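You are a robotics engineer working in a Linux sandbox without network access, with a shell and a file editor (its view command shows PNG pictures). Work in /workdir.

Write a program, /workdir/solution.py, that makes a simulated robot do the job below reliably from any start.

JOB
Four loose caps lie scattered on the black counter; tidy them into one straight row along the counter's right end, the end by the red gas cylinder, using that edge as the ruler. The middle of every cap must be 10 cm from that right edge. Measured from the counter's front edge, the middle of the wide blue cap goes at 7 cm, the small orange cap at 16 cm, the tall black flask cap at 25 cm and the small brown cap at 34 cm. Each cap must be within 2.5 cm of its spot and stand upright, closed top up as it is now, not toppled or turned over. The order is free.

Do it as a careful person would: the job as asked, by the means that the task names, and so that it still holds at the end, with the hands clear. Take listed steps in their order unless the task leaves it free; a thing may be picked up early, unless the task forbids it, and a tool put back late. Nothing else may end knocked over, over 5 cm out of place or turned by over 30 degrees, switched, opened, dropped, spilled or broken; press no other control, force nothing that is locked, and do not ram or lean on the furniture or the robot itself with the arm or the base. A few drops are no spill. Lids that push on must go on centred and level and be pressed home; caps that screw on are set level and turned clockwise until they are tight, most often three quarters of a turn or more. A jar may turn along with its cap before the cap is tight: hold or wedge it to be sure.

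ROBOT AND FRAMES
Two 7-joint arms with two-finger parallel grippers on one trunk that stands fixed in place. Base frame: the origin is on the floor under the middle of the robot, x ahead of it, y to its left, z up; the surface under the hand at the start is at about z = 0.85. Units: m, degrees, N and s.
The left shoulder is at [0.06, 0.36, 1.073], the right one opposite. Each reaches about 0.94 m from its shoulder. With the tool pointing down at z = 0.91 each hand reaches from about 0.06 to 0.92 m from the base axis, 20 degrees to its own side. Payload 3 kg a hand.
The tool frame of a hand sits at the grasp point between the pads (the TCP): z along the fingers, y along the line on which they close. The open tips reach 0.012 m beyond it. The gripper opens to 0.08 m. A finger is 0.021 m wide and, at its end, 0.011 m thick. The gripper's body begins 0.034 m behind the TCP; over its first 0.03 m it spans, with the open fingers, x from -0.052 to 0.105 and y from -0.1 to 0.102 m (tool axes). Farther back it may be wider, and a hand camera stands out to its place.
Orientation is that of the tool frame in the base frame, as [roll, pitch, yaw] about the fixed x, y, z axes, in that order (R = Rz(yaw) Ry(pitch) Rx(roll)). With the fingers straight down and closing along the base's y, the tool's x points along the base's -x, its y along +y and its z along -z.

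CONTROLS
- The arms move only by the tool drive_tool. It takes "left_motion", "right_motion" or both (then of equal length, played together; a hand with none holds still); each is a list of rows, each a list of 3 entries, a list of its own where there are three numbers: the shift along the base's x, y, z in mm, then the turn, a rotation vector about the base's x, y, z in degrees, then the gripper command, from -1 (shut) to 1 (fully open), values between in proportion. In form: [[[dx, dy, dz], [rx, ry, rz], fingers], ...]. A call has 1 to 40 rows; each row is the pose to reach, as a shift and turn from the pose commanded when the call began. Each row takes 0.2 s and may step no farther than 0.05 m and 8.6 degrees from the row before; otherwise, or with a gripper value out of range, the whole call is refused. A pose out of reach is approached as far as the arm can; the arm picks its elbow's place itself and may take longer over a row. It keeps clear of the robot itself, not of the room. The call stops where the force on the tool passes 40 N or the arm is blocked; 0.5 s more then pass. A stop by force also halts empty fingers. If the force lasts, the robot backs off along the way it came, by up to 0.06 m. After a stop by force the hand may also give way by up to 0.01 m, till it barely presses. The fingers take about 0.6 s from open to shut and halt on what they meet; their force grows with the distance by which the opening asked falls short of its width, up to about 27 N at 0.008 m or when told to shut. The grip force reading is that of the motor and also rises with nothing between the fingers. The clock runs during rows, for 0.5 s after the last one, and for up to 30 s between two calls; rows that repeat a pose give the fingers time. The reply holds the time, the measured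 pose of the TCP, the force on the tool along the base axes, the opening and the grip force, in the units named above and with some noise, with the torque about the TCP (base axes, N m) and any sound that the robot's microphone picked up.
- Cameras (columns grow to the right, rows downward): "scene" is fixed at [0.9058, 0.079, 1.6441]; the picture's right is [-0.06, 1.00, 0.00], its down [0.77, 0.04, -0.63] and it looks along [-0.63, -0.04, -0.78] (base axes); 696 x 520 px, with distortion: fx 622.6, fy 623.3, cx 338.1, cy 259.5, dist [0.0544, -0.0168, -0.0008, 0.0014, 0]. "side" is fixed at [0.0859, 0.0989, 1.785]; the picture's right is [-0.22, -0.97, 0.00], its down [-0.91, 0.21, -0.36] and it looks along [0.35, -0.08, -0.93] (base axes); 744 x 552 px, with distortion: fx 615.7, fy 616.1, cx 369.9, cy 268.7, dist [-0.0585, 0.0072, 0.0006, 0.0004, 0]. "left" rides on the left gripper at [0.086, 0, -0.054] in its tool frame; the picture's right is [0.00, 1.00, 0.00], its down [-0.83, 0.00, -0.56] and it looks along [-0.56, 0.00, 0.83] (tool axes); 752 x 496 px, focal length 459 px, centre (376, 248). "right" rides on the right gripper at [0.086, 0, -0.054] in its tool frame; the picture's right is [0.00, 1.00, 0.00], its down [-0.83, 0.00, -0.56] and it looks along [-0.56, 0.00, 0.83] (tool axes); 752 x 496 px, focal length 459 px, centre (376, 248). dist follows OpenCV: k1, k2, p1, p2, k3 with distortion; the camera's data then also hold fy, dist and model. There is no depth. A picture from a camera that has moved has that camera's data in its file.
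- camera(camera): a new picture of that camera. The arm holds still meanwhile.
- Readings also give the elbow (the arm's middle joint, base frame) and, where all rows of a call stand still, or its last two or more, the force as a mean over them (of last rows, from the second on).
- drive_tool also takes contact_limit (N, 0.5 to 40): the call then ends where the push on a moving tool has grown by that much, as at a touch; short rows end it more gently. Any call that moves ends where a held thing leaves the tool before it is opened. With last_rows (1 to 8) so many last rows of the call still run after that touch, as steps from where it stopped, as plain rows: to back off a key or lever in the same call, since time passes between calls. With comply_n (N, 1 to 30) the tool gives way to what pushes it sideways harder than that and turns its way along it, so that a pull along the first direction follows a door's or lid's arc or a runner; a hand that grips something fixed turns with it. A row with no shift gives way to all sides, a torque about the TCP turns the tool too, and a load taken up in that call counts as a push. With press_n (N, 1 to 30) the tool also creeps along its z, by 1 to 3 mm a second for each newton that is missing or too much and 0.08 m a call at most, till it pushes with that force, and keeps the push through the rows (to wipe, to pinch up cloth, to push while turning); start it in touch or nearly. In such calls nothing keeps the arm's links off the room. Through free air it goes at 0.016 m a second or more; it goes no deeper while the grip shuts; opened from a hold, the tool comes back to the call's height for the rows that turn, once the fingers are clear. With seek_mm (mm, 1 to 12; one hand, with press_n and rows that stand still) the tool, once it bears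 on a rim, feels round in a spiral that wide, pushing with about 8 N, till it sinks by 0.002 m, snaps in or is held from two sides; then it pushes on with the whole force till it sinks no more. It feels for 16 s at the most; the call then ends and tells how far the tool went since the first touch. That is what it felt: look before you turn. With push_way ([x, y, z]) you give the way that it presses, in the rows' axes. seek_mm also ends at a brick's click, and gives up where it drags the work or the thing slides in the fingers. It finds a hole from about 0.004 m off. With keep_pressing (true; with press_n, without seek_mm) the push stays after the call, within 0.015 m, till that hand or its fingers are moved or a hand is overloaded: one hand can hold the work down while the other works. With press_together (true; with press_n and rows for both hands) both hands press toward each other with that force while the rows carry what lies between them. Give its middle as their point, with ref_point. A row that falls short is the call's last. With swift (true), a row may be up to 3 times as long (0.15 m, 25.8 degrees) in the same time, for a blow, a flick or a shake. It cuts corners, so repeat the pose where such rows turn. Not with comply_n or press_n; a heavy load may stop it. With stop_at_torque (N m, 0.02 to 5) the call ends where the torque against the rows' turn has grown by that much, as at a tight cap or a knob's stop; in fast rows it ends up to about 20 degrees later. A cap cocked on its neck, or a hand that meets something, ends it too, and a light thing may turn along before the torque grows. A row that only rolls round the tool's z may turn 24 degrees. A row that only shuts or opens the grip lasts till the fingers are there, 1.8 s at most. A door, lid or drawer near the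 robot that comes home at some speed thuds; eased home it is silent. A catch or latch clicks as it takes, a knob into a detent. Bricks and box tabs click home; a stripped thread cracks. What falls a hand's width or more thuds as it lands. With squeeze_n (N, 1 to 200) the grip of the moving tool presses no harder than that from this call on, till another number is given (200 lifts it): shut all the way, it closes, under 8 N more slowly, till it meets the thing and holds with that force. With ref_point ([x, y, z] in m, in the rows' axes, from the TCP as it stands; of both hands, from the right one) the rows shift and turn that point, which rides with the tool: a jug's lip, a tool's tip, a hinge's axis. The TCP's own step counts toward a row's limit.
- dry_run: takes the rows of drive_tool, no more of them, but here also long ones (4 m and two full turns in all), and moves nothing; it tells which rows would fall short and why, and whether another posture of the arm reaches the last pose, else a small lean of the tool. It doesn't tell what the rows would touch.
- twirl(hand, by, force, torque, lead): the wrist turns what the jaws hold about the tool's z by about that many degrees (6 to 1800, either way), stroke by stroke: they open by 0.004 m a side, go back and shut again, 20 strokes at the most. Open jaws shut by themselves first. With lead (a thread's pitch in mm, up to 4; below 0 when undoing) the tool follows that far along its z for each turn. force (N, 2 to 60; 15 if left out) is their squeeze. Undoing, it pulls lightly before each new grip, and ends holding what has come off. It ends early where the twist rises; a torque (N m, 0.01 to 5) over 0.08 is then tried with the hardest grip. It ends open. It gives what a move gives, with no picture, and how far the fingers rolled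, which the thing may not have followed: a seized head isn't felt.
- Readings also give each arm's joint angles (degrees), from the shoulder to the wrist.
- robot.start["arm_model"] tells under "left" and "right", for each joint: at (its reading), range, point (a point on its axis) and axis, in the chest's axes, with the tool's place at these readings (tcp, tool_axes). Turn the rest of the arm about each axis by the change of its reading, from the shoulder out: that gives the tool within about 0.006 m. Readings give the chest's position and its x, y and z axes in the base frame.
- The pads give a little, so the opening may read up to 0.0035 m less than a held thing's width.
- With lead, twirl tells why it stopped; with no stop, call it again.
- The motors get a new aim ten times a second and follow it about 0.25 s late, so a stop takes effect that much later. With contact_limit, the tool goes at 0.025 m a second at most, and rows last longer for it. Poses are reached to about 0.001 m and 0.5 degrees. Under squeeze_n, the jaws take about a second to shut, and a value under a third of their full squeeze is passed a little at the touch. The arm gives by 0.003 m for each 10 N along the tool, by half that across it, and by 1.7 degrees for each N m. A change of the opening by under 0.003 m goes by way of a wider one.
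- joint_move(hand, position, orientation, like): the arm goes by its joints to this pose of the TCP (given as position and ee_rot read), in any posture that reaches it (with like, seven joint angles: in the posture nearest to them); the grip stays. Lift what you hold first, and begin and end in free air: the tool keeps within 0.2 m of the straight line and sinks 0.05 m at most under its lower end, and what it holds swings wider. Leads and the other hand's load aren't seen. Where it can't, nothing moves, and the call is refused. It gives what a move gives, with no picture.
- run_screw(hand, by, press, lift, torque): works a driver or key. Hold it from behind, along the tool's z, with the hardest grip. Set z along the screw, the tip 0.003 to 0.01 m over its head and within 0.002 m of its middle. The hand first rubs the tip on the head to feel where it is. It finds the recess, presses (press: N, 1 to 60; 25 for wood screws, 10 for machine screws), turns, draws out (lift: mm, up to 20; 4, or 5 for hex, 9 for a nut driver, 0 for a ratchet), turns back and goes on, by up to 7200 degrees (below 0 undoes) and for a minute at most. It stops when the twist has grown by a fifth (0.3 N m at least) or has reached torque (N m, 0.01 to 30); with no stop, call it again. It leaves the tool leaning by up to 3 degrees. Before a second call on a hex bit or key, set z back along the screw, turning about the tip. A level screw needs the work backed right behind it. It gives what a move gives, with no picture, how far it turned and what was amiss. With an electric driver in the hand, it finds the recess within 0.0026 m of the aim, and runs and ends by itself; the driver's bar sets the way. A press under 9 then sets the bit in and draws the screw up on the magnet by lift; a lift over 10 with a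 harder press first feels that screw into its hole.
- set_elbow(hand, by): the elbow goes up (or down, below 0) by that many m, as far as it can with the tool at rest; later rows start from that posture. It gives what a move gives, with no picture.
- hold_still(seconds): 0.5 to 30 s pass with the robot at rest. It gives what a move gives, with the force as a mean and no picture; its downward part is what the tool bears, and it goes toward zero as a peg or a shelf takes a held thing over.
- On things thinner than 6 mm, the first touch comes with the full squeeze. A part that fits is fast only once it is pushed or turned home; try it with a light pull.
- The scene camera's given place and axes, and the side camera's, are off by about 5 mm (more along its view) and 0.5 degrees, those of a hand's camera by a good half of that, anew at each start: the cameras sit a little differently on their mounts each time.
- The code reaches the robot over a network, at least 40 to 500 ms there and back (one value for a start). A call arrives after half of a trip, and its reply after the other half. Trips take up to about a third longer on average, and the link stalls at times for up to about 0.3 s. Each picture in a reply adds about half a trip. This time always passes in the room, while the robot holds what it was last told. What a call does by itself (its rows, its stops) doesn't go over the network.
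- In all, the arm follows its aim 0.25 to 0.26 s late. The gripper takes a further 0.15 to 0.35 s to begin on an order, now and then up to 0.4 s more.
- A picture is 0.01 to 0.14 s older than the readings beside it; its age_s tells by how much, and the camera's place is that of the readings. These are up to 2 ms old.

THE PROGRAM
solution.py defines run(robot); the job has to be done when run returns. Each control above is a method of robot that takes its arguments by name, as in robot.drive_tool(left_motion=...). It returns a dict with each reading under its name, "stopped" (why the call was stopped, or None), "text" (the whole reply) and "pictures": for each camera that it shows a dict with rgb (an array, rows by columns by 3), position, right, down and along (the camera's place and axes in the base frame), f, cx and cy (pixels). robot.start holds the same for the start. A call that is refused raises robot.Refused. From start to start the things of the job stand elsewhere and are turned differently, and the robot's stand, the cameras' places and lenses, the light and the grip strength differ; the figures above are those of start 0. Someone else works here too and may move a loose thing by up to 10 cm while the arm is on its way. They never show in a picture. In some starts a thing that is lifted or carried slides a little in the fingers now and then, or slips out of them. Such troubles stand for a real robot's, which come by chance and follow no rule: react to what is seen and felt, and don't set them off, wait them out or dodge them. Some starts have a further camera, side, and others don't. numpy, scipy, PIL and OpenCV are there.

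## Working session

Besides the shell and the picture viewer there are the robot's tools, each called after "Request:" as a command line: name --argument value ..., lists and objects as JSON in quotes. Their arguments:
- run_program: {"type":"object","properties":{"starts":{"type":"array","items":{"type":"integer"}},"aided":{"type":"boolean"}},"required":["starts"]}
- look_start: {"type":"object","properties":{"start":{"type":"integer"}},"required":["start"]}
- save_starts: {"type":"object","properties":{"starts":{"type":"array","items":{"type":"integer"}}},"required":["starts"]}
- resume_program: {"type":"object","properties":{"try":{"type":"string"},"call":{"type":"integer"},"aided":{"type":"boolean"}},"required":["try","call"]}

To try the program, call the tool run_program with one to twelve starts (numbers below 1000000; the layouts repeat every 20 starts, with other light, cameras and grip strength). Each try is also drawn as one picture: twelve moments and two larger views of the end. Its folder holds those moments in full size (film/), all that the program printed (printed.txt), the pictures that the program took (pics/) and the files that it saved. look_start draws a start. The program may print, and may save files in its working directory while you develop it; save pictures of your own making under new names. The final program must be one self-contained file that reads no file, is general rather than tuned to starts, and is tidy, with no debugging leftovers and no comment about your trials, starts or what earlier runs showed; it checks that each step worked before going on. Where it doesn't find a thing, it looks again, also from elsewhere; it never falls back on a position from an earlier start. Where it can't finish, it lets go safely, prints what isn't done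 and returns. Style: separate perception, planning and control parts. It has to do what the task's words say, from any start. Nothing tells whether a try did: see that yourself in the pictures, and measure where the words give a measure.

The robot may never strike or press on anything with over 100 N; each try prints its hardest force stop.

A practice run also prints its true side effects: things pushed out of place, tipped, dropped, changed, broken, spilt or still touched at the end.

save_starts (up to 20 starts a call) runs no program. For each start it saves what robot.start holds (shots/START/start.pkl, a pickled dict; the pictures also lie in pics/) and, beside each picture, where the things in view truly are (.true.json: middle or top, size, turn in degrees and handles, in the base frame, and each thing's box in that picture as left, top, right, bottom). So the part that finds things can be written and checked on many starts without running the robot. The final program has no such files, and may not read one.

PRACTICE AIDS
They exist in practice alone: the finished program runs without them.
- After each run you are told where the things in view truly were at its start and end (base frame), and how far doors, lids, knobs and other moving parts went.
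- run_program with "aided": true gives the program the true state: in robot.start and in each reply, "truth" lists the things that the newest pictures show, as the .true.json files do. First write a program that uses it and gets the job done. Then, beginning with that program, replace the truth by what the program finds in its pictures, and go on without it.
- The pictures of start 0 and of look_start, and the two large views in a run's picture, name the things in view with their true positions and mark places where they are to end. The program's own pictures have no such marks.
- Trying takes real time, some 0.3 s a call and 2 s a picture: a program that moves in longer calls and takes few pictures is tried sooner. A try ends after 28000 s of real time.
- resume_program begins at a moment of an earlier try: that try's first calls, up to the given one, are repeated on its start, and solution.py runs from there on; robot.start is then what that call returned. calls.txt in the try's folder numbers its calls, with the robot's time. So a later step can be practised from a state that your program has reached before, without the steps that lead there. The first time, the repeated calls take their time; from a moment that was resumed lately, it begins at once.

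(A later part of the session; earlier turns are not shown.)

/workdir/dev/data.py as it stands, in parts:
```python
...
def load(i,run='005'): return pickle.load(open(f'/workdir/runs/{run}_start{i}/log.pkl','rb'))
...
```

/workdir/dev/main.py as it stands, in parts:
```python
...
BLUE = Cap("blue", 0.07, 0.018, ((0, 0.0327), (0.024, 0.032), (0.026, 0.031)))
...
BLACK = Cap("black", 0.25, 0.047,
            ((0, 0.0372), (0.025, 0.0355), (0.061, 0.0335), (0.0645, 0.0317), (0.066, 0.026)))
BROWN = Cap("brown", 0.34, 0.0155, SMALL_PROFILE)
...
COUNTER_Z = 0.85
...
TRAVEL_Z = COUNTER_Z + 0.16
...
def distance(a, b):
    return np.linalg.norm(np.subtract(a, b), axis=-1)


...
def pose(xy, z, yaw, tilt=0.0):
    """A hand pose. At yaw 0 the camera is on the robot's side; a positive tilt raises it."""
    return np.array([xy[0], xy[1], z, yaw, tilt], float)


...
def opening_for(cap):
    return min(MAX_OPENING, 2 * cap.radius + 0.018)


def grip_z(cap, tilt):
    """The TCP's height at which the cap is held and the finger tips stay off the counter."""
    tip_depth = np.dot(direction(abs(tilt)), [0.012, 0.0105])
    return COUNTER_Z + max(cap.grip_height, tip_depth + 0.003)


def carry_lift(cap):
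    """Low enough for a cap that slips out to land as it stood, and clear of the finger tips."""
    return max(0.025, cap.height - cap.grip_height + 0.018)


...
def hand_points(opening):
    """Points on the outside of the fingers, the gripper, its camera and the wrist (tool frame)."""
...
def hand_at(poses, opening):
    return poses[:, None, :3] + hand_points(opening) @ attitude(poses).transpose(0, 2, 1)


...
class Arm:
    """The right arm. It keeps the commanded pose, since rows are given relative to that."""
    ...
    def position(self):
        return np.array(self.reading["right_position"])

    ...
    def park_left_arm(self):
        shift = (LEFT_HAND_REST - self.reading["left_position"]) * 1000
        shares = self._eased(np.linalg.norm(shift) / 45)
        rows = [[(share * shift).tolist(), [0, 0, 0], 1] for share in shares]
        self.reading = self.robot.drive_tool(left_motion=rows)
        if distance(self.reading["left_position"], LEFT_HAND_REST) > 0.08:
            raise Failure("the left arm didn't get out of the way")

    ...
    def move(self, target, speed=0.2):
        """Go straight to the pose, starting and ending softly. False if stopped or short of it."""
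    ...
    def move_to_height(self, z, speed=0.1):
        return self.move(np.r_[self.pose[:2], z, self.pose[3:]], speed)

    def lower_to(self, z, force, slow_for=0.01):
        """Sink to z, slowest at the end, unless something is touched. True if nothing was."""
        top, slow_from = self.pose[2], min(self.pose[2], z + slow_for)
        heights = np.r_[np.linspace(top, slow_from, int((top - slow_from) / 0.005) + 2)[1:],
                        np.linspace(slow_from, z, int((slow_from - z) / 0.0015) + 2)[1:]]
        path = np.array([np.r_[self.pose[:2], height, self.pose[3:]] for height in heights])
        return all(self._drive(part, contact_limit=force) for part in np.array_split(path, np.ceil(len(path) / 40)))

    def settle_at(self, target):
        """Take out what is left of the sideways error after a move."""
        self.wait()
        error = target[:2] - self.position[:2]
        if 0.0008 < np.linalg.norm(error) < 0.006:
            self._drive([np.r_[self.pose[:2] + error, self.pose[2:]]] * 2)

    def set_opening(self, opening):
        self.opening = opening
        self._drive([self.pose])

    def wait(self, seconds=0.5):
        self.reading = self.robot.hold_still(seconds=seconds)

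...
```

```bash
cd /workdir && cat > dev/exp_slip.py <<'EOF'

# ---- experiment: how caps land after a slip, for different grips ----
def caps_truth(r):
    return [t for t in r['truth'] if t['name'] in ('lid','flask cup')]
def run(robot):
    arm=Arm(robot); arm.park_left_arm()
    O=np.array([t for t in robot.start['truth'] if t['name']=='right counter end'][0]['top'][:2])-[.2,.13]
    cap=BROWN; xy=O+[.2,.19]; ends=[O+[.32,.10],O+[.2,.12]]
    log=open('log.txt','w')
    arm.move(pose(xy,TRAVEL_Z,20)); slips=0
    for n in range(CYCLES):
        g=pose(xy,grip_z(cap,TILT),20,TILT); arm.opening=opening_for(cap)
        arm.move(np.r_[xy,COUNTER_Z+.06,20,TILT]); arm.move(g,0.05)
        arm.set_opening(2*cap.radius-SHORT if SHORT else 0); w0=arm.width
        end=ends[0] if distance(xy,ends[0])>distance(xy,ends[1]) else ends[1]
        up=g+[0,0,.025,0,0]; ok=arm.move(up,.08); ws=[arm.width]
        if ok: ok=arm.move(np.r_[end,up[2:]],.08); ws.append(arm.width)
        f=arm.reading['right_gripper_force']
        if ok and abs(arm.width-w0)<.002:
            arm.lower_to(g[2]+.0005,4,.008); print(n,'ok',w0,ws,f,'dz %.1f'%((arm.position[2]-g[2])*1e3),file=log); arm.set_opening(opening_for(cap)); xy=end; arm.move_to_height(COUNTER_Z+.06)
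        else:
            at=arm.position.copy(); st=arm.reading['stopped']
            arm.set_opening(opening_for(cap)); arm.move_to_height(TRAVEL_Z); arm.opening=.08; arm.move(pose(at,TRAVEL_Z+.05,20)); arm.wait(1.5)
            r=robot.camera(camera='right'); T=[t for t in caps_truth(r) if max(t['size'])<.05]
            t=min(T,key=lambda t:distance(t['centre'][:2],at[:2]))
            print('slip in cycle',n,w0,ws,f,(st or '')[:60],'tilt',t['tilt'],'moved',((np.array(t['centre'][:2])-at[:2])*1e3).round(),flush=True)
            slips+=1
            if t['tilt']>5: break
            xy=np.array(t['centre'][:2])
EOF
(cat dev/main.py dev/exp_slip.py; echo "CYCLES=10; TILT=-25; SHORT=0") > solution.py
```

```text
(no output)
```

Request:
run_program --starts '[4,13,14,15,16,0]' --aided true

```text
start 4: the program ran to its end; ended at 173 s after 86 calls; force stops 0; side effects: none; picture: runs/008_start4/film.png
truly, at the start (base frame, m): lid middle [0.55, -0.06, 0.859], turned -90.0 degrees; right counter end top [0.55, -0.12, 0.85], turned -90.0 degrees; flask cup middle [0.42, 0.08, 0.883], turned -90.0 degrees; lid middle [0.43, 0.19, 0.859], turned -90.0 degrees; lid middle [0.44, -0.04, 0.863], turned -90.0 degrees; right burner knob middle [0.537, 0.197, 0.906], turned to 0.0 degrees (shut 0.0, open 165.0); right pan support middle [0.715, 0.179, 0.953], turned -92.0 degrees; gas stove middle [0.709, 0.305, 0.906], turned -92.0 degrees; left pan support middle [0.723, 0.449, 0.953], turned -92.0 degrees
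truly, at the end (base frame, m): lid middle [0.639, -0.14, 0.859], turned -80.0 degrees; right counter end top [0.55, -0.12, 0.85], turned -90.0 degrees; flask cup middle [0.42, 0.08, 0.883], turned -90.0 degrees; lid middle [0.43, 0.19, 0.859], turned -90.0 degrees; lid middle [0.44, -0.04, 0.863], turned -90.0 degrees; right pan support middle [0.715, 0.179, 0.953], turned -92.0 degrees; right burner knob middle [0.537, 0.197, 0.906], turned to 0.0 degrees (shut 0.0, open 165.0); gas hose middle [0.829, -0.289, 0.743]
truly, parts that move: right burner knob turns from 0 (shut) to 165 (open) degrees: 0 at the start, 0 to 0 on the way, 0 at the end; gas regulator switch turns from 0 (shut) to 90 (open) degrees: 90 at the start, 90 to 90 on the way, 90 at the end
slip in cycle 2 0.0383 [0.0383, 0.028] 0.1  tilt 0 moved [-1. -3.]
slip in cycle 9 0.0383 [0.0383, 0.0] 20.9 stopped in row 10 (right hand): the held thing left the tool tilt 0 moved [56. -5.]

start 13: the program ran to its end; ended at 167 s after 88 calls; force stops 0; side effects: none; picture: runs/008_start13/film.png
truly, at the start (base frame, m): lid middle [0.5, -0.01, 0.859], turned -90.0 degrees; right counter end top [0.5, -0.07, 0.85], turned -90.0 degrees; flask cup middle [0.37, 0.13, 0.883], turned -90.0 degrees; lid middle [0.38, 0.24, 0.859], turned -90.0 degrees; lid middle [0.39, 0.01, 0.863], turned -90.0 degrees; right pan support middle [0.665, 0.229, 0.953], turned -92.0 degrees; right burner knob middle [0.487, 0.247, 0.906], turned to 0.0 degrees (shut 0.0, open 165.0); gas stove middle [0.659, 0.356, 0.906], turned -92.0 degrees; left pan support middle [0.673, 0.499, 0.953], turned -92.0 degrees; left burner knob middle [0.495, 0.516, 0.906], turned to 0.0 degrees (shut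 0.0, open 165.0)
truly, at the end (base frame, m): lid middle [0.501, -0.08, 0.859], turned -99.0 degrees; right counter end top [0.5, -0.07, 0.85], turned -90.0 degrees; flask cup middle [0.37, 0.13, 0.883], turned -90.0 degrees; lid middle [0.38, 0.24, 0.859], turned -90.0 degrees; lid middle [0.39, 0.01, 0.863], turned -90.0 degrees; right burner knob middle [0.487, 0.247, 0.906], turned to 0.0 degrees (shut 0.0, open 165.0); right pan support middle [0.665, 0.229, 0.953], turned -92.0 degrees; left burner knob middle [0.495, 0.516, 0.906], turned to 0.0 degrees (shut 0.0, open 165.0)
truly, parts that move: right burner knob turns from 0 (shut) to 165 (open) degrees: 0 at the start, 0 to 0 on the way, 0 at the end; left burner knob turns from 0 (shut) to 165 (open) degrees: 0 at the start, 0 to 0 on the way, 0 at the end; right pantry cupboard door turns from 0 (shut) to 108 (open) degrees: 0 at the start, 0 to 0 on the way, 0 at the end; gas regulator switch turns from 0 (shut) to 90 (open) degrees: 90 at the start, 90 to 90 on the way, 90 at the end
slip in cycle 2 0.038 [0.038, 0.0] 30.7 stopped in row 10 (right hand): the held thing left the tool tilt 0 moved [-56.   7.]
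slip in cycle 7 0.038 [0.038, 0.0] 30.8 stopped in row 13 (right hand): the held thing left the tool tilt 0 moved [-35.  -1.]
slip in cycle 9 0.038 [0.0001, 0.0001] 27.7 stopped in row 1 (right hand): the held thing left the tool; tilt 0 moved [3. 0.]

start 14: the program ran to its end; ended at 160 s after 82 calls; force stops 0; side effects: none; picture: runs/008_start14/film.png
truly, at the start (base frame, m): lid middle [0.5, 0.04, 0.859], turned -90.0 degrees; right counter end top [0.5, -0.02, 0.85], turned -90.0 degrees; flask cup middle [0.37, 0.18, 0.883], turned -90.0 degrees; lid middle [0.38, 0.29, 0.859], turned -90.0 degrees; lid middle [0.39, 0.06, 0.863], turned -90.0 degrees; right pan support middle [0.665, 0.279, 0.953], turned -92.0 degrees; right burner knob middle [0.487, 0.297, 0.906], turned to 0.0 degrees (shut 0.0, open 165.0); gas stove middle [0.659, 0.406, 0.906], turned -92.0 degrees; left pan support middle [0.673, 0.549, 0.953], turned -92.0 degrees; left burner knob middle [0.495, 0.567, 0.906], turned to 0.0 degrees (shut 0.0, open 165.0); gas hose middle [0.779, -0.188, 0.743]
truly, at the end (base frame, m): lid middle [0.5, -0.03, 0.859], turned -82.0 degrees; right counter end top [0.5, -0.02, 0.85], turned -90.0 degrees; flask cup middle [0.37, 0.18, 0.883], turned -90.0 degrees; lid middle [0.38, 0.29, 0.859], turned -90.0 degrees; lid middle [0.39, 0.06, 0.863], turned -90.0 degrees; right burner knob middle [0.487, 0.297, 0.906], turned to 0.0 degrees (shut 0.0, open 165.0); right pan support middle [0.665, 0.279, 0.953], turned -92.0 degrees; gas hose middle [0.779, -0.188, 0.743]; left burner knob middle [0.495, 0.567, 0.906], turned to 0.0 degrees (shut 0.0, open 165.0)
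truly, parts that move: right burner knob turns from 0 (shut) to 165 (open) degrees: 0 at the start, 0 to 0 on the way, 0 at the end; left burner knob turns from 0 (shut) to 165 (open) degrees: 0 at the start, 0 to 0 on the way, 0 at the end; gas regulator switch turns from 0 (shut) to 90 (open) degrees: 90 at the start, 90 to 90 on the way, 90 at the end

start 15: the program ran to its end; ended at 172 s after 84 calls; force stops 0; side effects: none; picture: runs/008_start15/film.png
truly, at the start (base frame, m): lid middle [0.45, 0.04, 0.859], turned -90.0 degrees; right counter end top [0.45, -0.02, 0.85], turned -90.0 degrees; flask cup middle [0.32, 0.18, 0.883], turned -90.0 degrees; lid middle [0.33, 0.29, 0.859], turned -90.0 degrees; lid middle [0.34, 0.06, 0.863], turned -90.0 degrees; right burner knob middle [0.437, 0.297, 0.906], turned to 0.0 degrees (shut 0.0, open 165.0); right pan support middle [0.615, 0.279, 0.953], turned -92.0 degrees; gas stove middle [0.609, 0.406, 0.906], turned -92.0 degrees; left pan support middle [0.623, 0.549, 0.953], turned -92.0 degrees; gas hose middle [0.729, -0.188, 0.743]
truly, at the end (base frame, m): lid middle [0.568, -0.05, 0.859], turned -101.0 degrees; right counter end top [0.45, -0.02, 0.85], turned -90.0 degrees; flask cup middle [0.32, 0.18, 0.883], turned -90.0 degrees; lid middle [0.33, 0.29, 0.859], turned -90.0 degrees; lid middle [0.34, 0.06, 0.863], turned -90.0 degrees; gas hose middle [0.729, -0.188, 0.743]; right pan support middle [0.615, 0.279, 0.953], turned -92.0 degrees; right burner knob middle [0.437, 0.297, 0.906], turned to 0.0 degrees (shut 0.0, open 165.0); gas regulator switch middle [0.58, -0.37, 0.594], turned to 90.0 degrees (shut 0.0, open 90.0)
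truly, parts that move: right burner knob turns from 0 (shut) to 165 (open) degrees: 0 at the start, 0 to 0 on the way, 0 at the end; right pantry cupboard door turns from 0 (shut) to 108 (open) degrees: 0 at the start, 0 to 0 on the way, 0 at the end; gas regulator switch turns from 0 (shut) to 90 (open) degrees: 90 at the start, 90 to 90 on the way, 90 at the end
slip in cycle 8 0.038 [0.038, 0.0] 24.8 stopped in row 11 (right hand): the held thing left the tool tilt 0 moved [-43.  -3.]

start 16: the program ran to its end; ended at 164 s after 86 calls; force stops 0; side effects: none; picture: runs/008_start16/film.png
truly, at the start (base frame, m): lid middle [0.45, -0.01, 0.859], turned -90.0 degrees; right counter end top [0.45, -0.07, 0.85], turned -90.0 degrees; flask cup middle [0.32, 0.13, 0.883], turned -90.0 degrees; lid middle [0.33, 0.24, 0.859], turned -90.0 degrees; lid middle [0.34, 0.01, 0.863], turned -90.0 degrees; right pan support middle [0.615, 0.229, 0.953], turned -92.0 degrees; right burner knob middle [0.437, 0.247, 0.906], turned to 0.0 degrees (shut 0.0, open 165.0); gas stove middle [0.609, 0.356, 0.906], turned -92.0 degrees; left pan support middle [0.623, 0.499, 0.953], turned -92.0 degrees; left burner knob middle [0.445, 0.516, 0.906], turned to 0.0 degrees (shut 0.0, open 165.0); gas hose middle [0.729, -0.239, 0.743]
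truly, at the end (base frame, m): lid middle [0.571, -0.099, 0.859], turned -100.0 degrees; right counter end top [0.45, -0.07, 0.85], turned -90.0 degrees; flask cup middle [0.32, 0.13, 0.883], turned -90.0 degrees; lid middle [0.33, 0.24, 0.859], turned -90.0 degrees; lid middle [0.34, 0.01, 0.863], turned -90.0 degrees; gas hose middle [0.729, -0.239, 0.743]; right pan support middle [0.615, 0.229, 0.953], turned -92.0 degrees; right burner knob middle [0.437, 0.247, 0.906], turned to 0.0 degrees (shut 0.0, open 165.0); left burner knob middle [0.445, 0.516, 0.906], turned to 0.0 degrees (shut 0.0, open 165.0); marble pestle middle [0.435, 0.689, 0.865], turned -134.0 degrees
truly, parts that move: right burner knob turns from 0 (shut) to 165 (open) degrees: 0 at the start, 0 to 0 on the way, 0 at the end; left burner knob turns from 0 (shut) to 165 (open) degrees: 0 at the start, 0 to 0 on the way, 0 at the end; right pantry cupboard door turns from 0 (shut) to 108 (open) degrees: 0 at the start, 0 to 0 on the way, 0 at the end; gas regulator switch turns from 0 (shut) to 90 (open) degrees: 90 at the start, 90 to 90 on the way, 90 at the end
slip in cycle 0 0.0383 [0.0383, 0.0] 15.6 stopped in row 15 (right hand): the held thing left the tool tilt 0 moved [-3.  5.]
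slip in cycle 2 0.0379 [0.0379, 0.0] 14.2 stopped in row 9 (right hand): the held thing left the tool; tilt 0 moved [-48.  10.]

start 0: the program ran to its end; ended at 186 s after 84 calls; force stops 0; side effects: none; picture: runs/008_start0/film.png
truly, at the start (base frame, m): lid middle [0.45, 0.04, 0.859], turned -90.0 degrees; right counter end top [0.45, -0.02, 0.85], turned -90.0 degrees; flask cup middle [0.32, 0.18, 0.883], turned -90.0 degrees; lid middle [0.33, 0.29, 0.859], turned -90.0 degrees; lid middle [0.34, 0.06, 0.863], turned -90.0 degrees; right pan support middle [0.615, 0.279, 0.953], turned -92.0 degrees; right burner knob middle [0.437, 0.297, 0.906], turned to 0.0 degrees (shut 0.0, open 165.0); gas stove middle [0.609, 0.406, 0.906], turned -92.0 degrees; left pan support middle [0.623, 0.549, 0.953], turned -92.0 degrees; gas hose middle [0.729, -0.189, 0.743]
truly, at the end (base frame, m): lid middle [0.57, -0.05, 0.859], turned -92.0 degrees; right counter end top [0.45, -0.02, 0.85], turned -90.0 degrees; flask cup middle [0.32, 0.18, 0.883], turned -90.0 degrees; lid middle [0.33, 0.29, 0.859], turned -90.0 degrees; lid middle [0.34, 0.06, 0.863], turned -90.0 degrees; gas hose middle [0.729, -0.189, 0.743]; right pan support middle [0.615, 0.279, 0.953], turned -92.0 degrees; right burner knob middle [0.437, 0.297, 0.906], turned to 0.0 degrees (shut 0.0, open 165.0)
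truly, parts that move: right burner knob turns from 0 (shut) to 165 (open) degrees: 0 at the start, 0 to 0 on the way, 0 at the end; right pantry cupboard door turns from 0 (shut) to 108 (open) degrees: 0 at the start, 0 to 0 on the way, 0 at the end; gas regulator switch turns from 0 (shut) to 90 (open) degrees: 90 at the start, 90 to 90 on the way, 90 at the end
slip in cycle 8 0.0383 [0.0383, 0.0] 21.3 stopped in row 8 (right hand): the held thing left the tool; tilt 0 moved [-44.   3.]
```

```bash
cd /workdir && cat > dev/exp_slip.py <<'EOF'

# ---- experiment: how caps land after a slip, for different grips ----
def caps_truth(r):
    return [t for t in r['truth'] if t['name'] in ('lid','flask cup')]
def run(robot):
    arm=Arm(robot); arm.park_left_arm()
    O=np.array([t for t in robot.start['truth'] if t['name']=='right counter end'][0]['top'][:2])-[.2,.13]
    cap=CAP; xy=O+{BROWN:[.2,.19],BLUE:[.09,.21],BLACK:[.07,.33]}[cap]; ends=[O+[.32,.10],O+[.2,.12]] if cap is BROWN else [O+[.1,.10],O+[.24,.1]]
    log=open('log.txt','w')
    Y=20 if cap is BROWN else 60
    arm.move(pose(xy,TRAVEL_Z,Y)); slips=0
    for n in range(CYCLES):
        TILT,SHORT=VARIANTS[n%len(VARIANTS)]
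        g=pose(xy,grip_z(cap,TILT),Y,TILT); arm.opening=opening_for(cap)
        arm.move(np.r_[xy,COUNTER_Z+cap.height+.03,Y,TILT]); arm.settle_at(g); arm.move(np.r_[arm.pose[:2],g[2:]],0.05)
        arm.set_opening(2*cap.radius-SHORT if SHORT else 0); w0=arm.width; f0=arm.reading['right_gripper_force']
        end=ends[0] if distance(xy,ends[0])>distance(xy,ends[1]) else ends[1]
        up=g+[0,0,carry_lift(cap),0,0]; ok=arm.move(up,.08); ws=[arm.width]
        if ok: ok=arm.move(np.r_[end,up[2:]],.08); ws.append(arm.width)
        f=arm.reading['right_gripper_force']
        if ok and abs(arm.width-w0)<.002:
            free=arm.lower_to(g[2]+.0005,4,.008); print(n,TILT,SHORT,'ok',w0,ws,f0,f,'dz %.1f'%((arm.position[2]-g[2])*1e3),free,(arm.reading['stopped'] or '')[30:90],file=log,flush=True); arm.set_opening(opening_for(cap)); xy=end; arm.move_to_height(COUNTER_Z+cap.height+.03)
        else:
            at=arm.position.copy(); st=arm.reading['stopped']
            arm.set_opening(opening_for(cap)); arm.move_to_height(TRAVEL_Z); arm.opening=.08; arm.move(pose(at,TRAVEL_Z+.05,Y)); arm.wait(1.5)
            r=robot.camera(camera='right'); T=[t for t in caps_truth(r) if abs(max(t['size'])-2*cap.radius)<.003]
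            t=min(T,key=lambda t:distance(t['centre'][:2],at[:2]))
            print(n,TILT,SHORT,'SLIP',w0,ws,f0,f,(st or '')[:60],'tilt',t['tilt'],'moved',((np.array(t['centre'][:2])-at[:2])*1e3).round(),file=log,flush=True)
            slips+=1
            if t['tilt']>5: break
            xy=np.array(t['centre'][:2])
EOF
(cat dev/main.py dev/exp_slip.py; echo "CYCLES=90; CAP=BROWN; VARIANTS=[(0,.005),(-12,.005),(-25,.005)]") > solution.py
```

```text
(no output)
```

Request:
run_program --starts '[4,13]' --aided true

```text
start 4: the program ran to its end; ended at 1602 s after 874 calls; force stops 5, the hardest at 48 N; side effects: none; picture: runs/009_start4/film.png
truly, at the start (base frame, m): lid middle [0.55, -0.06, 0.859], turned -90.0 degrees; right counter end top [0.55, -0.12, 0.85], turned -90.0 degrees; flask cup middle [0.42, 0.08, 0.883], turned -90.0 degrees; lid middle [0.43, 0.19, 0.859], turned -90.0 degrees; lid middle [0.44, -0.04, 0.863], turned -90.0 degrees; right burner knob middle [0.537, 0.197, 0.906], turned to 0.0 degrees (shut 0.0, open 165.0); right pan support middle [0.715, 0.179, 0.953], turned -92.0 degrees; gas stove middle [0.709, 0.305, 0.906], turned -92.0 degrees; left pan support middle [0.723, 0.449, 0.953], turned -92.0 degrees
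truly, at the end (base frame, m): lid middle [0.546, -0.131, 0.859], turned -133.0 degrees; right counter end top [0.55, -0.12, 0.85], turned -90.0 degrees; flask cup middle [0.42, 0.08, 0.883], turned -90.0 degrees; lid middle [0.43, 0.19, 0.859], turned -90.0 degrees; lid middle [0.44, -0.04, 0.863], turned -90.0 degrees; right burner knob middle [0.537, 0.197, 0.906], turned to 0.0 degrees (shut 0.0, open 165.0); right pan support middle [0.715, 0.179, 0.953], turned -92.0 degrees; gas hose middle [0.829, -0.289, 0.743]
truly, parts that move: right burner knob turns from 0 (shut) to 165 (open) degrees: 0 at the start, 0 to 0 on the way, 0 at the end; gas regulator switch turns from 0 (shut) to 90 (open) degrees: 90 at the start, 90 to 90 on the way, 90 at the end

start 13: the program ran to its end; ended at 1548 s after 901 calls; force stops 2, the hardest at 44 N; side effects: none; picture: runs/009_start13/film.png
truly, at the start (base frame, m): lid middle [0.5, -0.01, 0.859], turned -90.0 degrees; right counter end top [0.5, -0.07, 0.85], turned -90.0 degrees; flask cup middle [0.37, 0.13, 0.883], turned -90.0 degrees; lid middle [0.38, 0.24, 0.859], turned -90.0 degrees; lid middle [0.39, 0.01, 0.863], turned -90.0 degrees; right pan support middle [0.665, 0.229, 0.953], turned -92.0 degrees; right burner knob middle [0.487, 0.247, 0.906], turned to 0.0 degrees (shut 0.0, open 165.0); gas stove middle [0.659, 0.356, 0.906], turned -92.0 degrees; left pan support middle [0.673, 0.499, 0.953], turned -92.0 degrees; left burner knob middle [0.495, 0.516, 0.906], turned to 0.0 degrees (shut 0.0, open 165.0)
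truly, at the end (base frame, m): lid middle [0.5, -0.01, 0.859], turned -90.0 degrees; right counter end top [0.5, -0.07, 0.85], turned -90.0 degrees; flask cup middle [0.37, 0.13, 0.883], turned -90.0 degrees; lid middle [0.38, 0.24, 0.859], turned -90.0 degrees; lid middle [0.39, 0.01, 0.863], turned -90.0 degrees; right burner knob middle [0.487, 0.247, 0.906], turned to 0.0 degrees (shut 0.0, open 165.0); gas hose middle [0.779, -0.239, 0.743]; right pan support middle [0.665, 0.229, 0.953], turned -92.0 degrees; left burner knob middle [0.495, 0.516, 0.906], turned to 0.0 degrees (shut 0.0, open 165.0)
truly, parts that move: right burner knob turns from 0 (shut) to 165 (open) degrees: 0 at the start, 0 to 0 on the way, 0 at the end; left burner knob turns from 0 (shut) to 165 (open) degrees: 0 at the start, 0 to 0 on the way, 0 at the end; gas regulator switch turns from 0 (shut) to 90 (open) degrees: 90 at the start, 90 to 90 on the way, 90 at the end; right pantry cupboard door turns from 0 (shut) to 108 (open) degrees: 0 at the start, 0 to 0 on the way, 0 at the end
```

```bash
cd /workdir && for s in 4 13; do wc -l runs/009_start$s/log.txt; head -6 runs/009_start$s/log.txt; grep -h "SLIP\|False" runs/009_start$s/log.txt; done
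```

```text
90 runs/009_start4/log.txt
0 0 0.005 SLIP 0.0339 [0.0339, 0.0339] 0.0 0.0 stopped in row 4 (right hand): the force on the tool passed  tilt 0 moved [-11.   6.]
1 -12 0.005 SLIP 0.0464 [0.0339, 0.0339] 2.7 0.0  tilt 0 moved [-120.   93.]
2 -25 0.005 SLIP 0.0382 [0.0337] 15.7 0.0 stopped in row 5 (right hand): the held thing left the tool; tilt 0 moved [ 1. -4.]
3 0 0.005 SLIP 0.0338 [0.0338] 0.0 0.0  tilt 0 moved [-1. -3.]
4 -12 0.005 ok 0.0385 [0.0385, 0.0385] 16.1 15.7 dz 0.9 True 
5 -25 0.005 ok 0.0385 [0.0385, 0.0385] 15.6 16.4 dz 0.5 True 
0 0 0.005 SLIP 0.0339 [0.0339, 0.0339] 0.0 0.0 stopped in row 4 (right hand): the force on the tool passed  tilt 0 moved [-11.   6.]
1 -12 0.005 SLIP 0.0464 [0.0339, 0.0339] 2.7 0.0  tilt 0 moved [-120.   93.]
2 -25 0.005 SLIP 0.0382 [0.0337] 15.7 0.0 stopped in row 5 (right hand): the held thing left the tool; tilt 0 moved [ 1. -4.]
3 0 0.005 SLIP 0.0338 [0.0338] 0.0 0.0  tilt 0 moved [-1. -3.]
7 -12 0.005 SLIP 0.0386 [0.0339] 16.2 0.0 stopped in row 5 (right hand): the held thing left the tool; tilt 0 moved [5. 1.]
10 -12 0.005 SLIP 0.0384 [0.0384, 0.0339] 16.1 0.0 stopped in row 13 (right hand): the held thing left the tool tilt 0 moved [34.  8.]
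11 -25 0.005 SLIP 0.0386 [0.0386, 0.0338] 16.4 0.1 stopped in row 10 (right hand): the held thing left the tool tilt 0 moved [-18. -11.]
14 -25 0.005 ok 0.038 [0.038, 0.038] 16.1 15.4 dz 5.7 False  the force on the tool changed by as much as was asked; the 
20 -25 0.005 SLIP 0.038 [0.0381, 0.0344] 16.6 0.1 stopped in row 13 (right hand): the held thing left the tool tilt 0 moved [22.  8.]
22 -12 0.005 SLIP 0.038 [0.038, 0.0344] 15.9 0.0 stopped in row 8 (right hand): the held thing left the tool; tilt 0 moved [50.  2.]
27 0 0.005 ok 0.0385 [0.0385, 0.038] 16.2 16.1 dz -0.5 False : the force on the tool changed by as much as was asked; the
28 -12 0.005 SLIP 0.0383 [0.0379, 0.0345] 15.9 0.1 stopped in row 13 (right hand): the held thing left the tool tilt 0 moved [-30.   0.]
29 -25 0.005 SLIP 0.0382 [0.0383, 0.0343] 16.0 0.0 stopped in row 10 (right hand): the held thing left the tool tilt 0 moved [14.  1.]
37 -12 0.005 ok 0.0384 [0.0384, 0.038] 16.4 15.9 dz 2.4 False : the force on the tool changed by as much as was asked; the
41 -25 0.005 ok 0.0383 [0.0383, 0.0381] 15.6 15.5 dz 4.1 False : the force on the tool changed by as much as was asked; the
42 0 0.005 SLIP 0.0384 [0.0384, 0.0343] 16.3 0.0 stopped in row 13 (right hand): the held thing left the tool tilt 0 moved [-42.  -2.]
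53 -25 0.005 ok 0.0383 [0.0378, 0.0378] 16.0 15.7 dz 2.9 False : the force on the tool changed by as much as was asked; the
66 0 0.005 SLIP 0.0385 [0.0385, 0.0346] 16.1 0.0 stopped in row 11 (right hand): the held thing left the tool tilt 0 moved [-54.   1.]
72 0 0.005 ok 0.0381 [0.0381, 0.0381] 15.8 15.9 dz -0.5 False : the force on the tool changed by as much as was asked; the
81 0 0.005 SLIP 0.0381 [0.0381, 0.0343] 15.9 0.0 stopped in row 7 (right hand): the held thing left the tool; tilt 0 moved [-54.   5.]
87 0 0.005 ok 0.0384 [0.0384, 0.0384] 15.9 15.5 dz 0.3 False : the force on the tool changed by as much as was asked; the
90 runs/009_start13/log.txt
0 0 0.005 ok 0.034 [0.034, 0.034] 0.0 0.1 dz 1.6 True 
1 -12 0.005 ok 0.0339 [0.0339, 0.0339] 0.1 0.0 dz 1.7 True 
2 -25 0.005 ok 0.0341 [0.0341, 0.0341] 0.0 0.1 dz 1.9 True 
3 0 0.005 ok 0.0341 [0.0341, 0.0341] 0.1 0.1 dz 0.9 True 
4 -12 0.005 ok 0.0339 [0.0339, 0.0339] 0.1 0.0 dz 1.4 True 
5 -25 0.005 ok 0.034 [0.034, 0.034] 0.1 0.0 dz 1.9 True 
```

View /workdir/runs/009_start13/film.png

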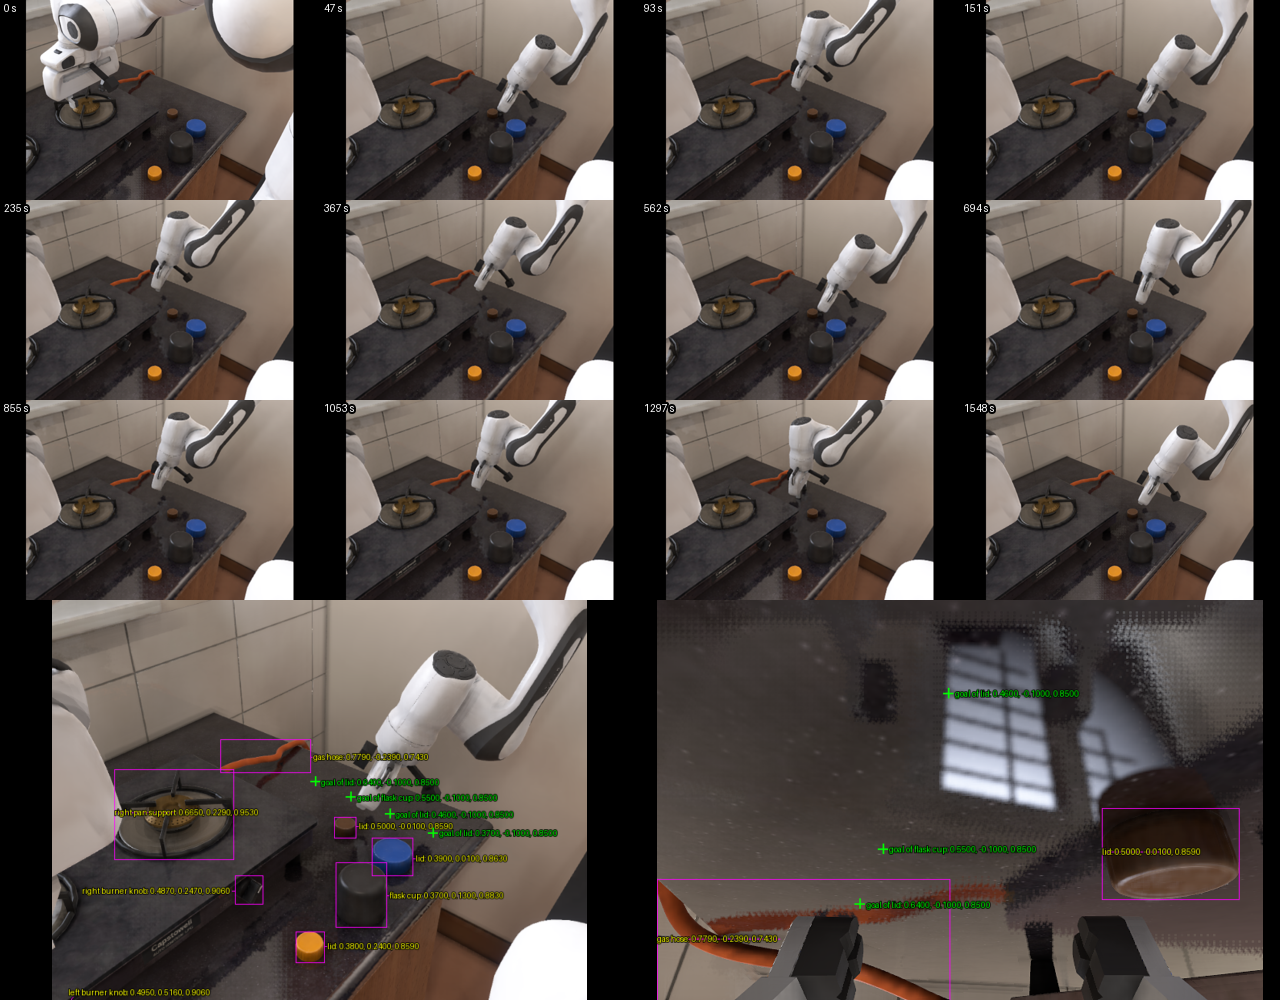

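```bash
cd /workdir && head -24 runs/009_start13/calls.txt | tr '\n' ';'; echo; head -40 runs/009_start4/calls.txt | tr '\n' ';'; ls -la --time-style=full-iso runs/00[6789]*/calls.txt | awk '{print $7,$9}'; ls runs/009_start4/pics | head -20
```

```text
1 3.9 s drive_tool;2 7.5 s drive_tool;3 9.3 s drive_tool;4 10.4 s hold_still;5 11.4 s drive_tool;6 13.2 s drive_tool;7 14.4 s drive_tool;8 15.6 s drive_tool;9 19.2 s drive_tool;10 21.8 s drive_tool;11 23.0 s drive_tool;12 24.6 s drive_tool;13 26.2 s drive_tool;14 27.3 s hold_still;15 28.3 s drive_tool;16 30.3 s drive_tool;17 31.5 s drive_tool;18 33.1 s drive_tool;19 36.3 s drive_tool;20 38.9 s drive_tool;21 40.1 s drive_tool;22 41.7 s drive_tool;23 43.3 s drive_tool;24 44.4 s hold_still;
1 4.1 s drive_tool;2 7.2 s drive_tool;3 9.1 s drive_tool;4 10.3 s hold_still;5 11.4 s drive_tool;6 13.2 s drive_tool;7 14.6 s drive_tool;8 15.8 s drive_tool;9 17.2 s drive_tool;10 18.6 s drive_tool;11 21.2 s drive_tool;12 22.7 s drive_tool;13 24.9 s hold_still;14 25.1 s camera;15 27.5 s drive_tool;16 28.7 s hold_still;17 30.8 s drive_tool;18 31.8 s drive_tool;19 33.1 s drive_tool;20 36.8 s drive_tool;21 37.9 s drive_tool;22 40.6 s drive_tool;23 42.2 s drive_tool;24 44.4 s hold_still;25 44.6 s camera;26 47.4 s drive_tool;27 48.6 s hold_still;28 49.6 s drive_tool;29 51.7 s drive_tool;30 53.0 s drive_tool;31 55.5 s drive_tool;32 56.8 s drive_tool;33 59.5 s drive_tool;34 61.6 s drive_tool;35 63.8 s hold_still;36 64.0 s camera;37 66.4 s drive_tool;38 67.6 s hold_still;39 68.7 s drive_tool;40 70.6 s drive_tool;00:00:00.000000000 runs/006_start0/calls.txt
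00:00:00.000000000 runs/006_start1/calls.txt
00:00:00.000000000 runs/007_start12/calls.txt
00:00:00.000000000 runs/007_start13/calls.txt
00:00:00.000000000 runs/007_start14/calls.txt
00:00:00.000000000 runs/007_start15/calls.txt
00:00:00.000000000 runs/007_start16/calls.txt
00:00:00.000000000 runs/007_start17/calls.txt
00:00:00.000000000 runs/007_start18/calls.txt
00:00:00.000000000 runs/007_start19/calls.txt
00:00:00.000000000 runs/007_start2/calls.txt
00:00:00.000000000 runs/007_start3/calls.txt
00:00:00.000000000 runs/007_start4/calls.txt
00:00:00.000000000 runs/007_start5/calls.txt
00:00:00.000000000 runs/008_start0/calls.txt
00:00:00.000000000 runs/008_start13/calls.txt
00:00:00.000000000 runs/008_start14/calls.txt
00:00:00.000000000 runs/008_start15/calls.txt
00:00:00.000000000 runs/008_start16/calls.txt
00:00:00.000000000 runs/008_start4/calls.txt
00:00:00.000000000 runs/009_start13/calls.txt
00:00:00.000000000 runs/009_start4/calls.txt
000_left.json
000_left.png
000_right.json
000_right.png
000_scene.json
000_scene.png
000_side.json
000_side.png
018_right.json
018_right.png
032_right.json
032_right.png
046_right.json
046_right.png
060_right.json
060_right.png
110_right.json
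110_right.png
146_right.json
146_right.png
```

```bash
cd /workdir && python3 - <<'EOF'
import json,glob,sys
f=sorted(glob.glob('shots/0/pics/*scene*.true.json'))[0]
d=json.load(open(f)); d=d if isinstance(d,list) else d.get('things',d)
for t in d:
    if t['name'] in('lid','flask cup'): print(t)
sys.path.insert(0,'dev')
from main import *
for t in (-45,-40,-36,-32,-25,42,46,50,54,58,62):
    p=hand_at(np.array([pose([0,0],0,0,t)]),.057)[0]; k=hand_points(.057)[:,2]<-0.03
    print(t,'body %.4f tips %.4f'%(p[k,2].min(),p[~k,2].min()))
EOF
cp dev/main.py dev/main_v1.py; cp dev/main.py solution.py
```

```text
{'name': 'lid', 'centre': [0.45, 0.04, 0.859], 'size': [0.039, 0.039, 0.018], 'yaw': -90.0, 'tilt': 0, 'foot_top_z': [0.85, 0.868], 'box': [322, 340, 349, 368]}
{'name': 'flask cup', 'centre': [0.32, 0.18, 0.883], 'size': [0.074, 0.072, 0.066], 'yaw': -90.0, 'tilt': 0, 'foot_top_z': [0.85, 0.916], 'box': [405, 248, 456, 309]}
{'name': 'lid', 'centre': [0.33, 0.29, 0.859], 'size': [0.039, 0.039, 0.018], 'yaw': -90.0, 'tilt': 0, 'foot_top_z': [0.85, 0.868], 'box': [487, 281, 515, 308]}
{'name': 'lid', 'centre': [0.34, 0.06, 0.863], 'size': [0.066, 0.065, 0.026], 'yaw': -90.0, 'tilt': 0, 'foot_top_z': [0.85, 0.876], 'box': [332, 270, 374, 313]}
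-45 body -0.0339 tips -0.0163
-40 body -0.0251 tips -0.0163
-36 body -0.0178 tips -0.0162
-32 body -0.0105 tips -0.0160
-25 body 0.0024 tips -0.0155
42 body -0.0028 tips -0.0163
46 body -0.0076 tips -0.0162
50 body -0.0123 tips -0.0161
54 body -0.0170 tips -0.0160
58 body -0.0216 tips -0.0157
62 body -0.0341 tips -0.0153
```

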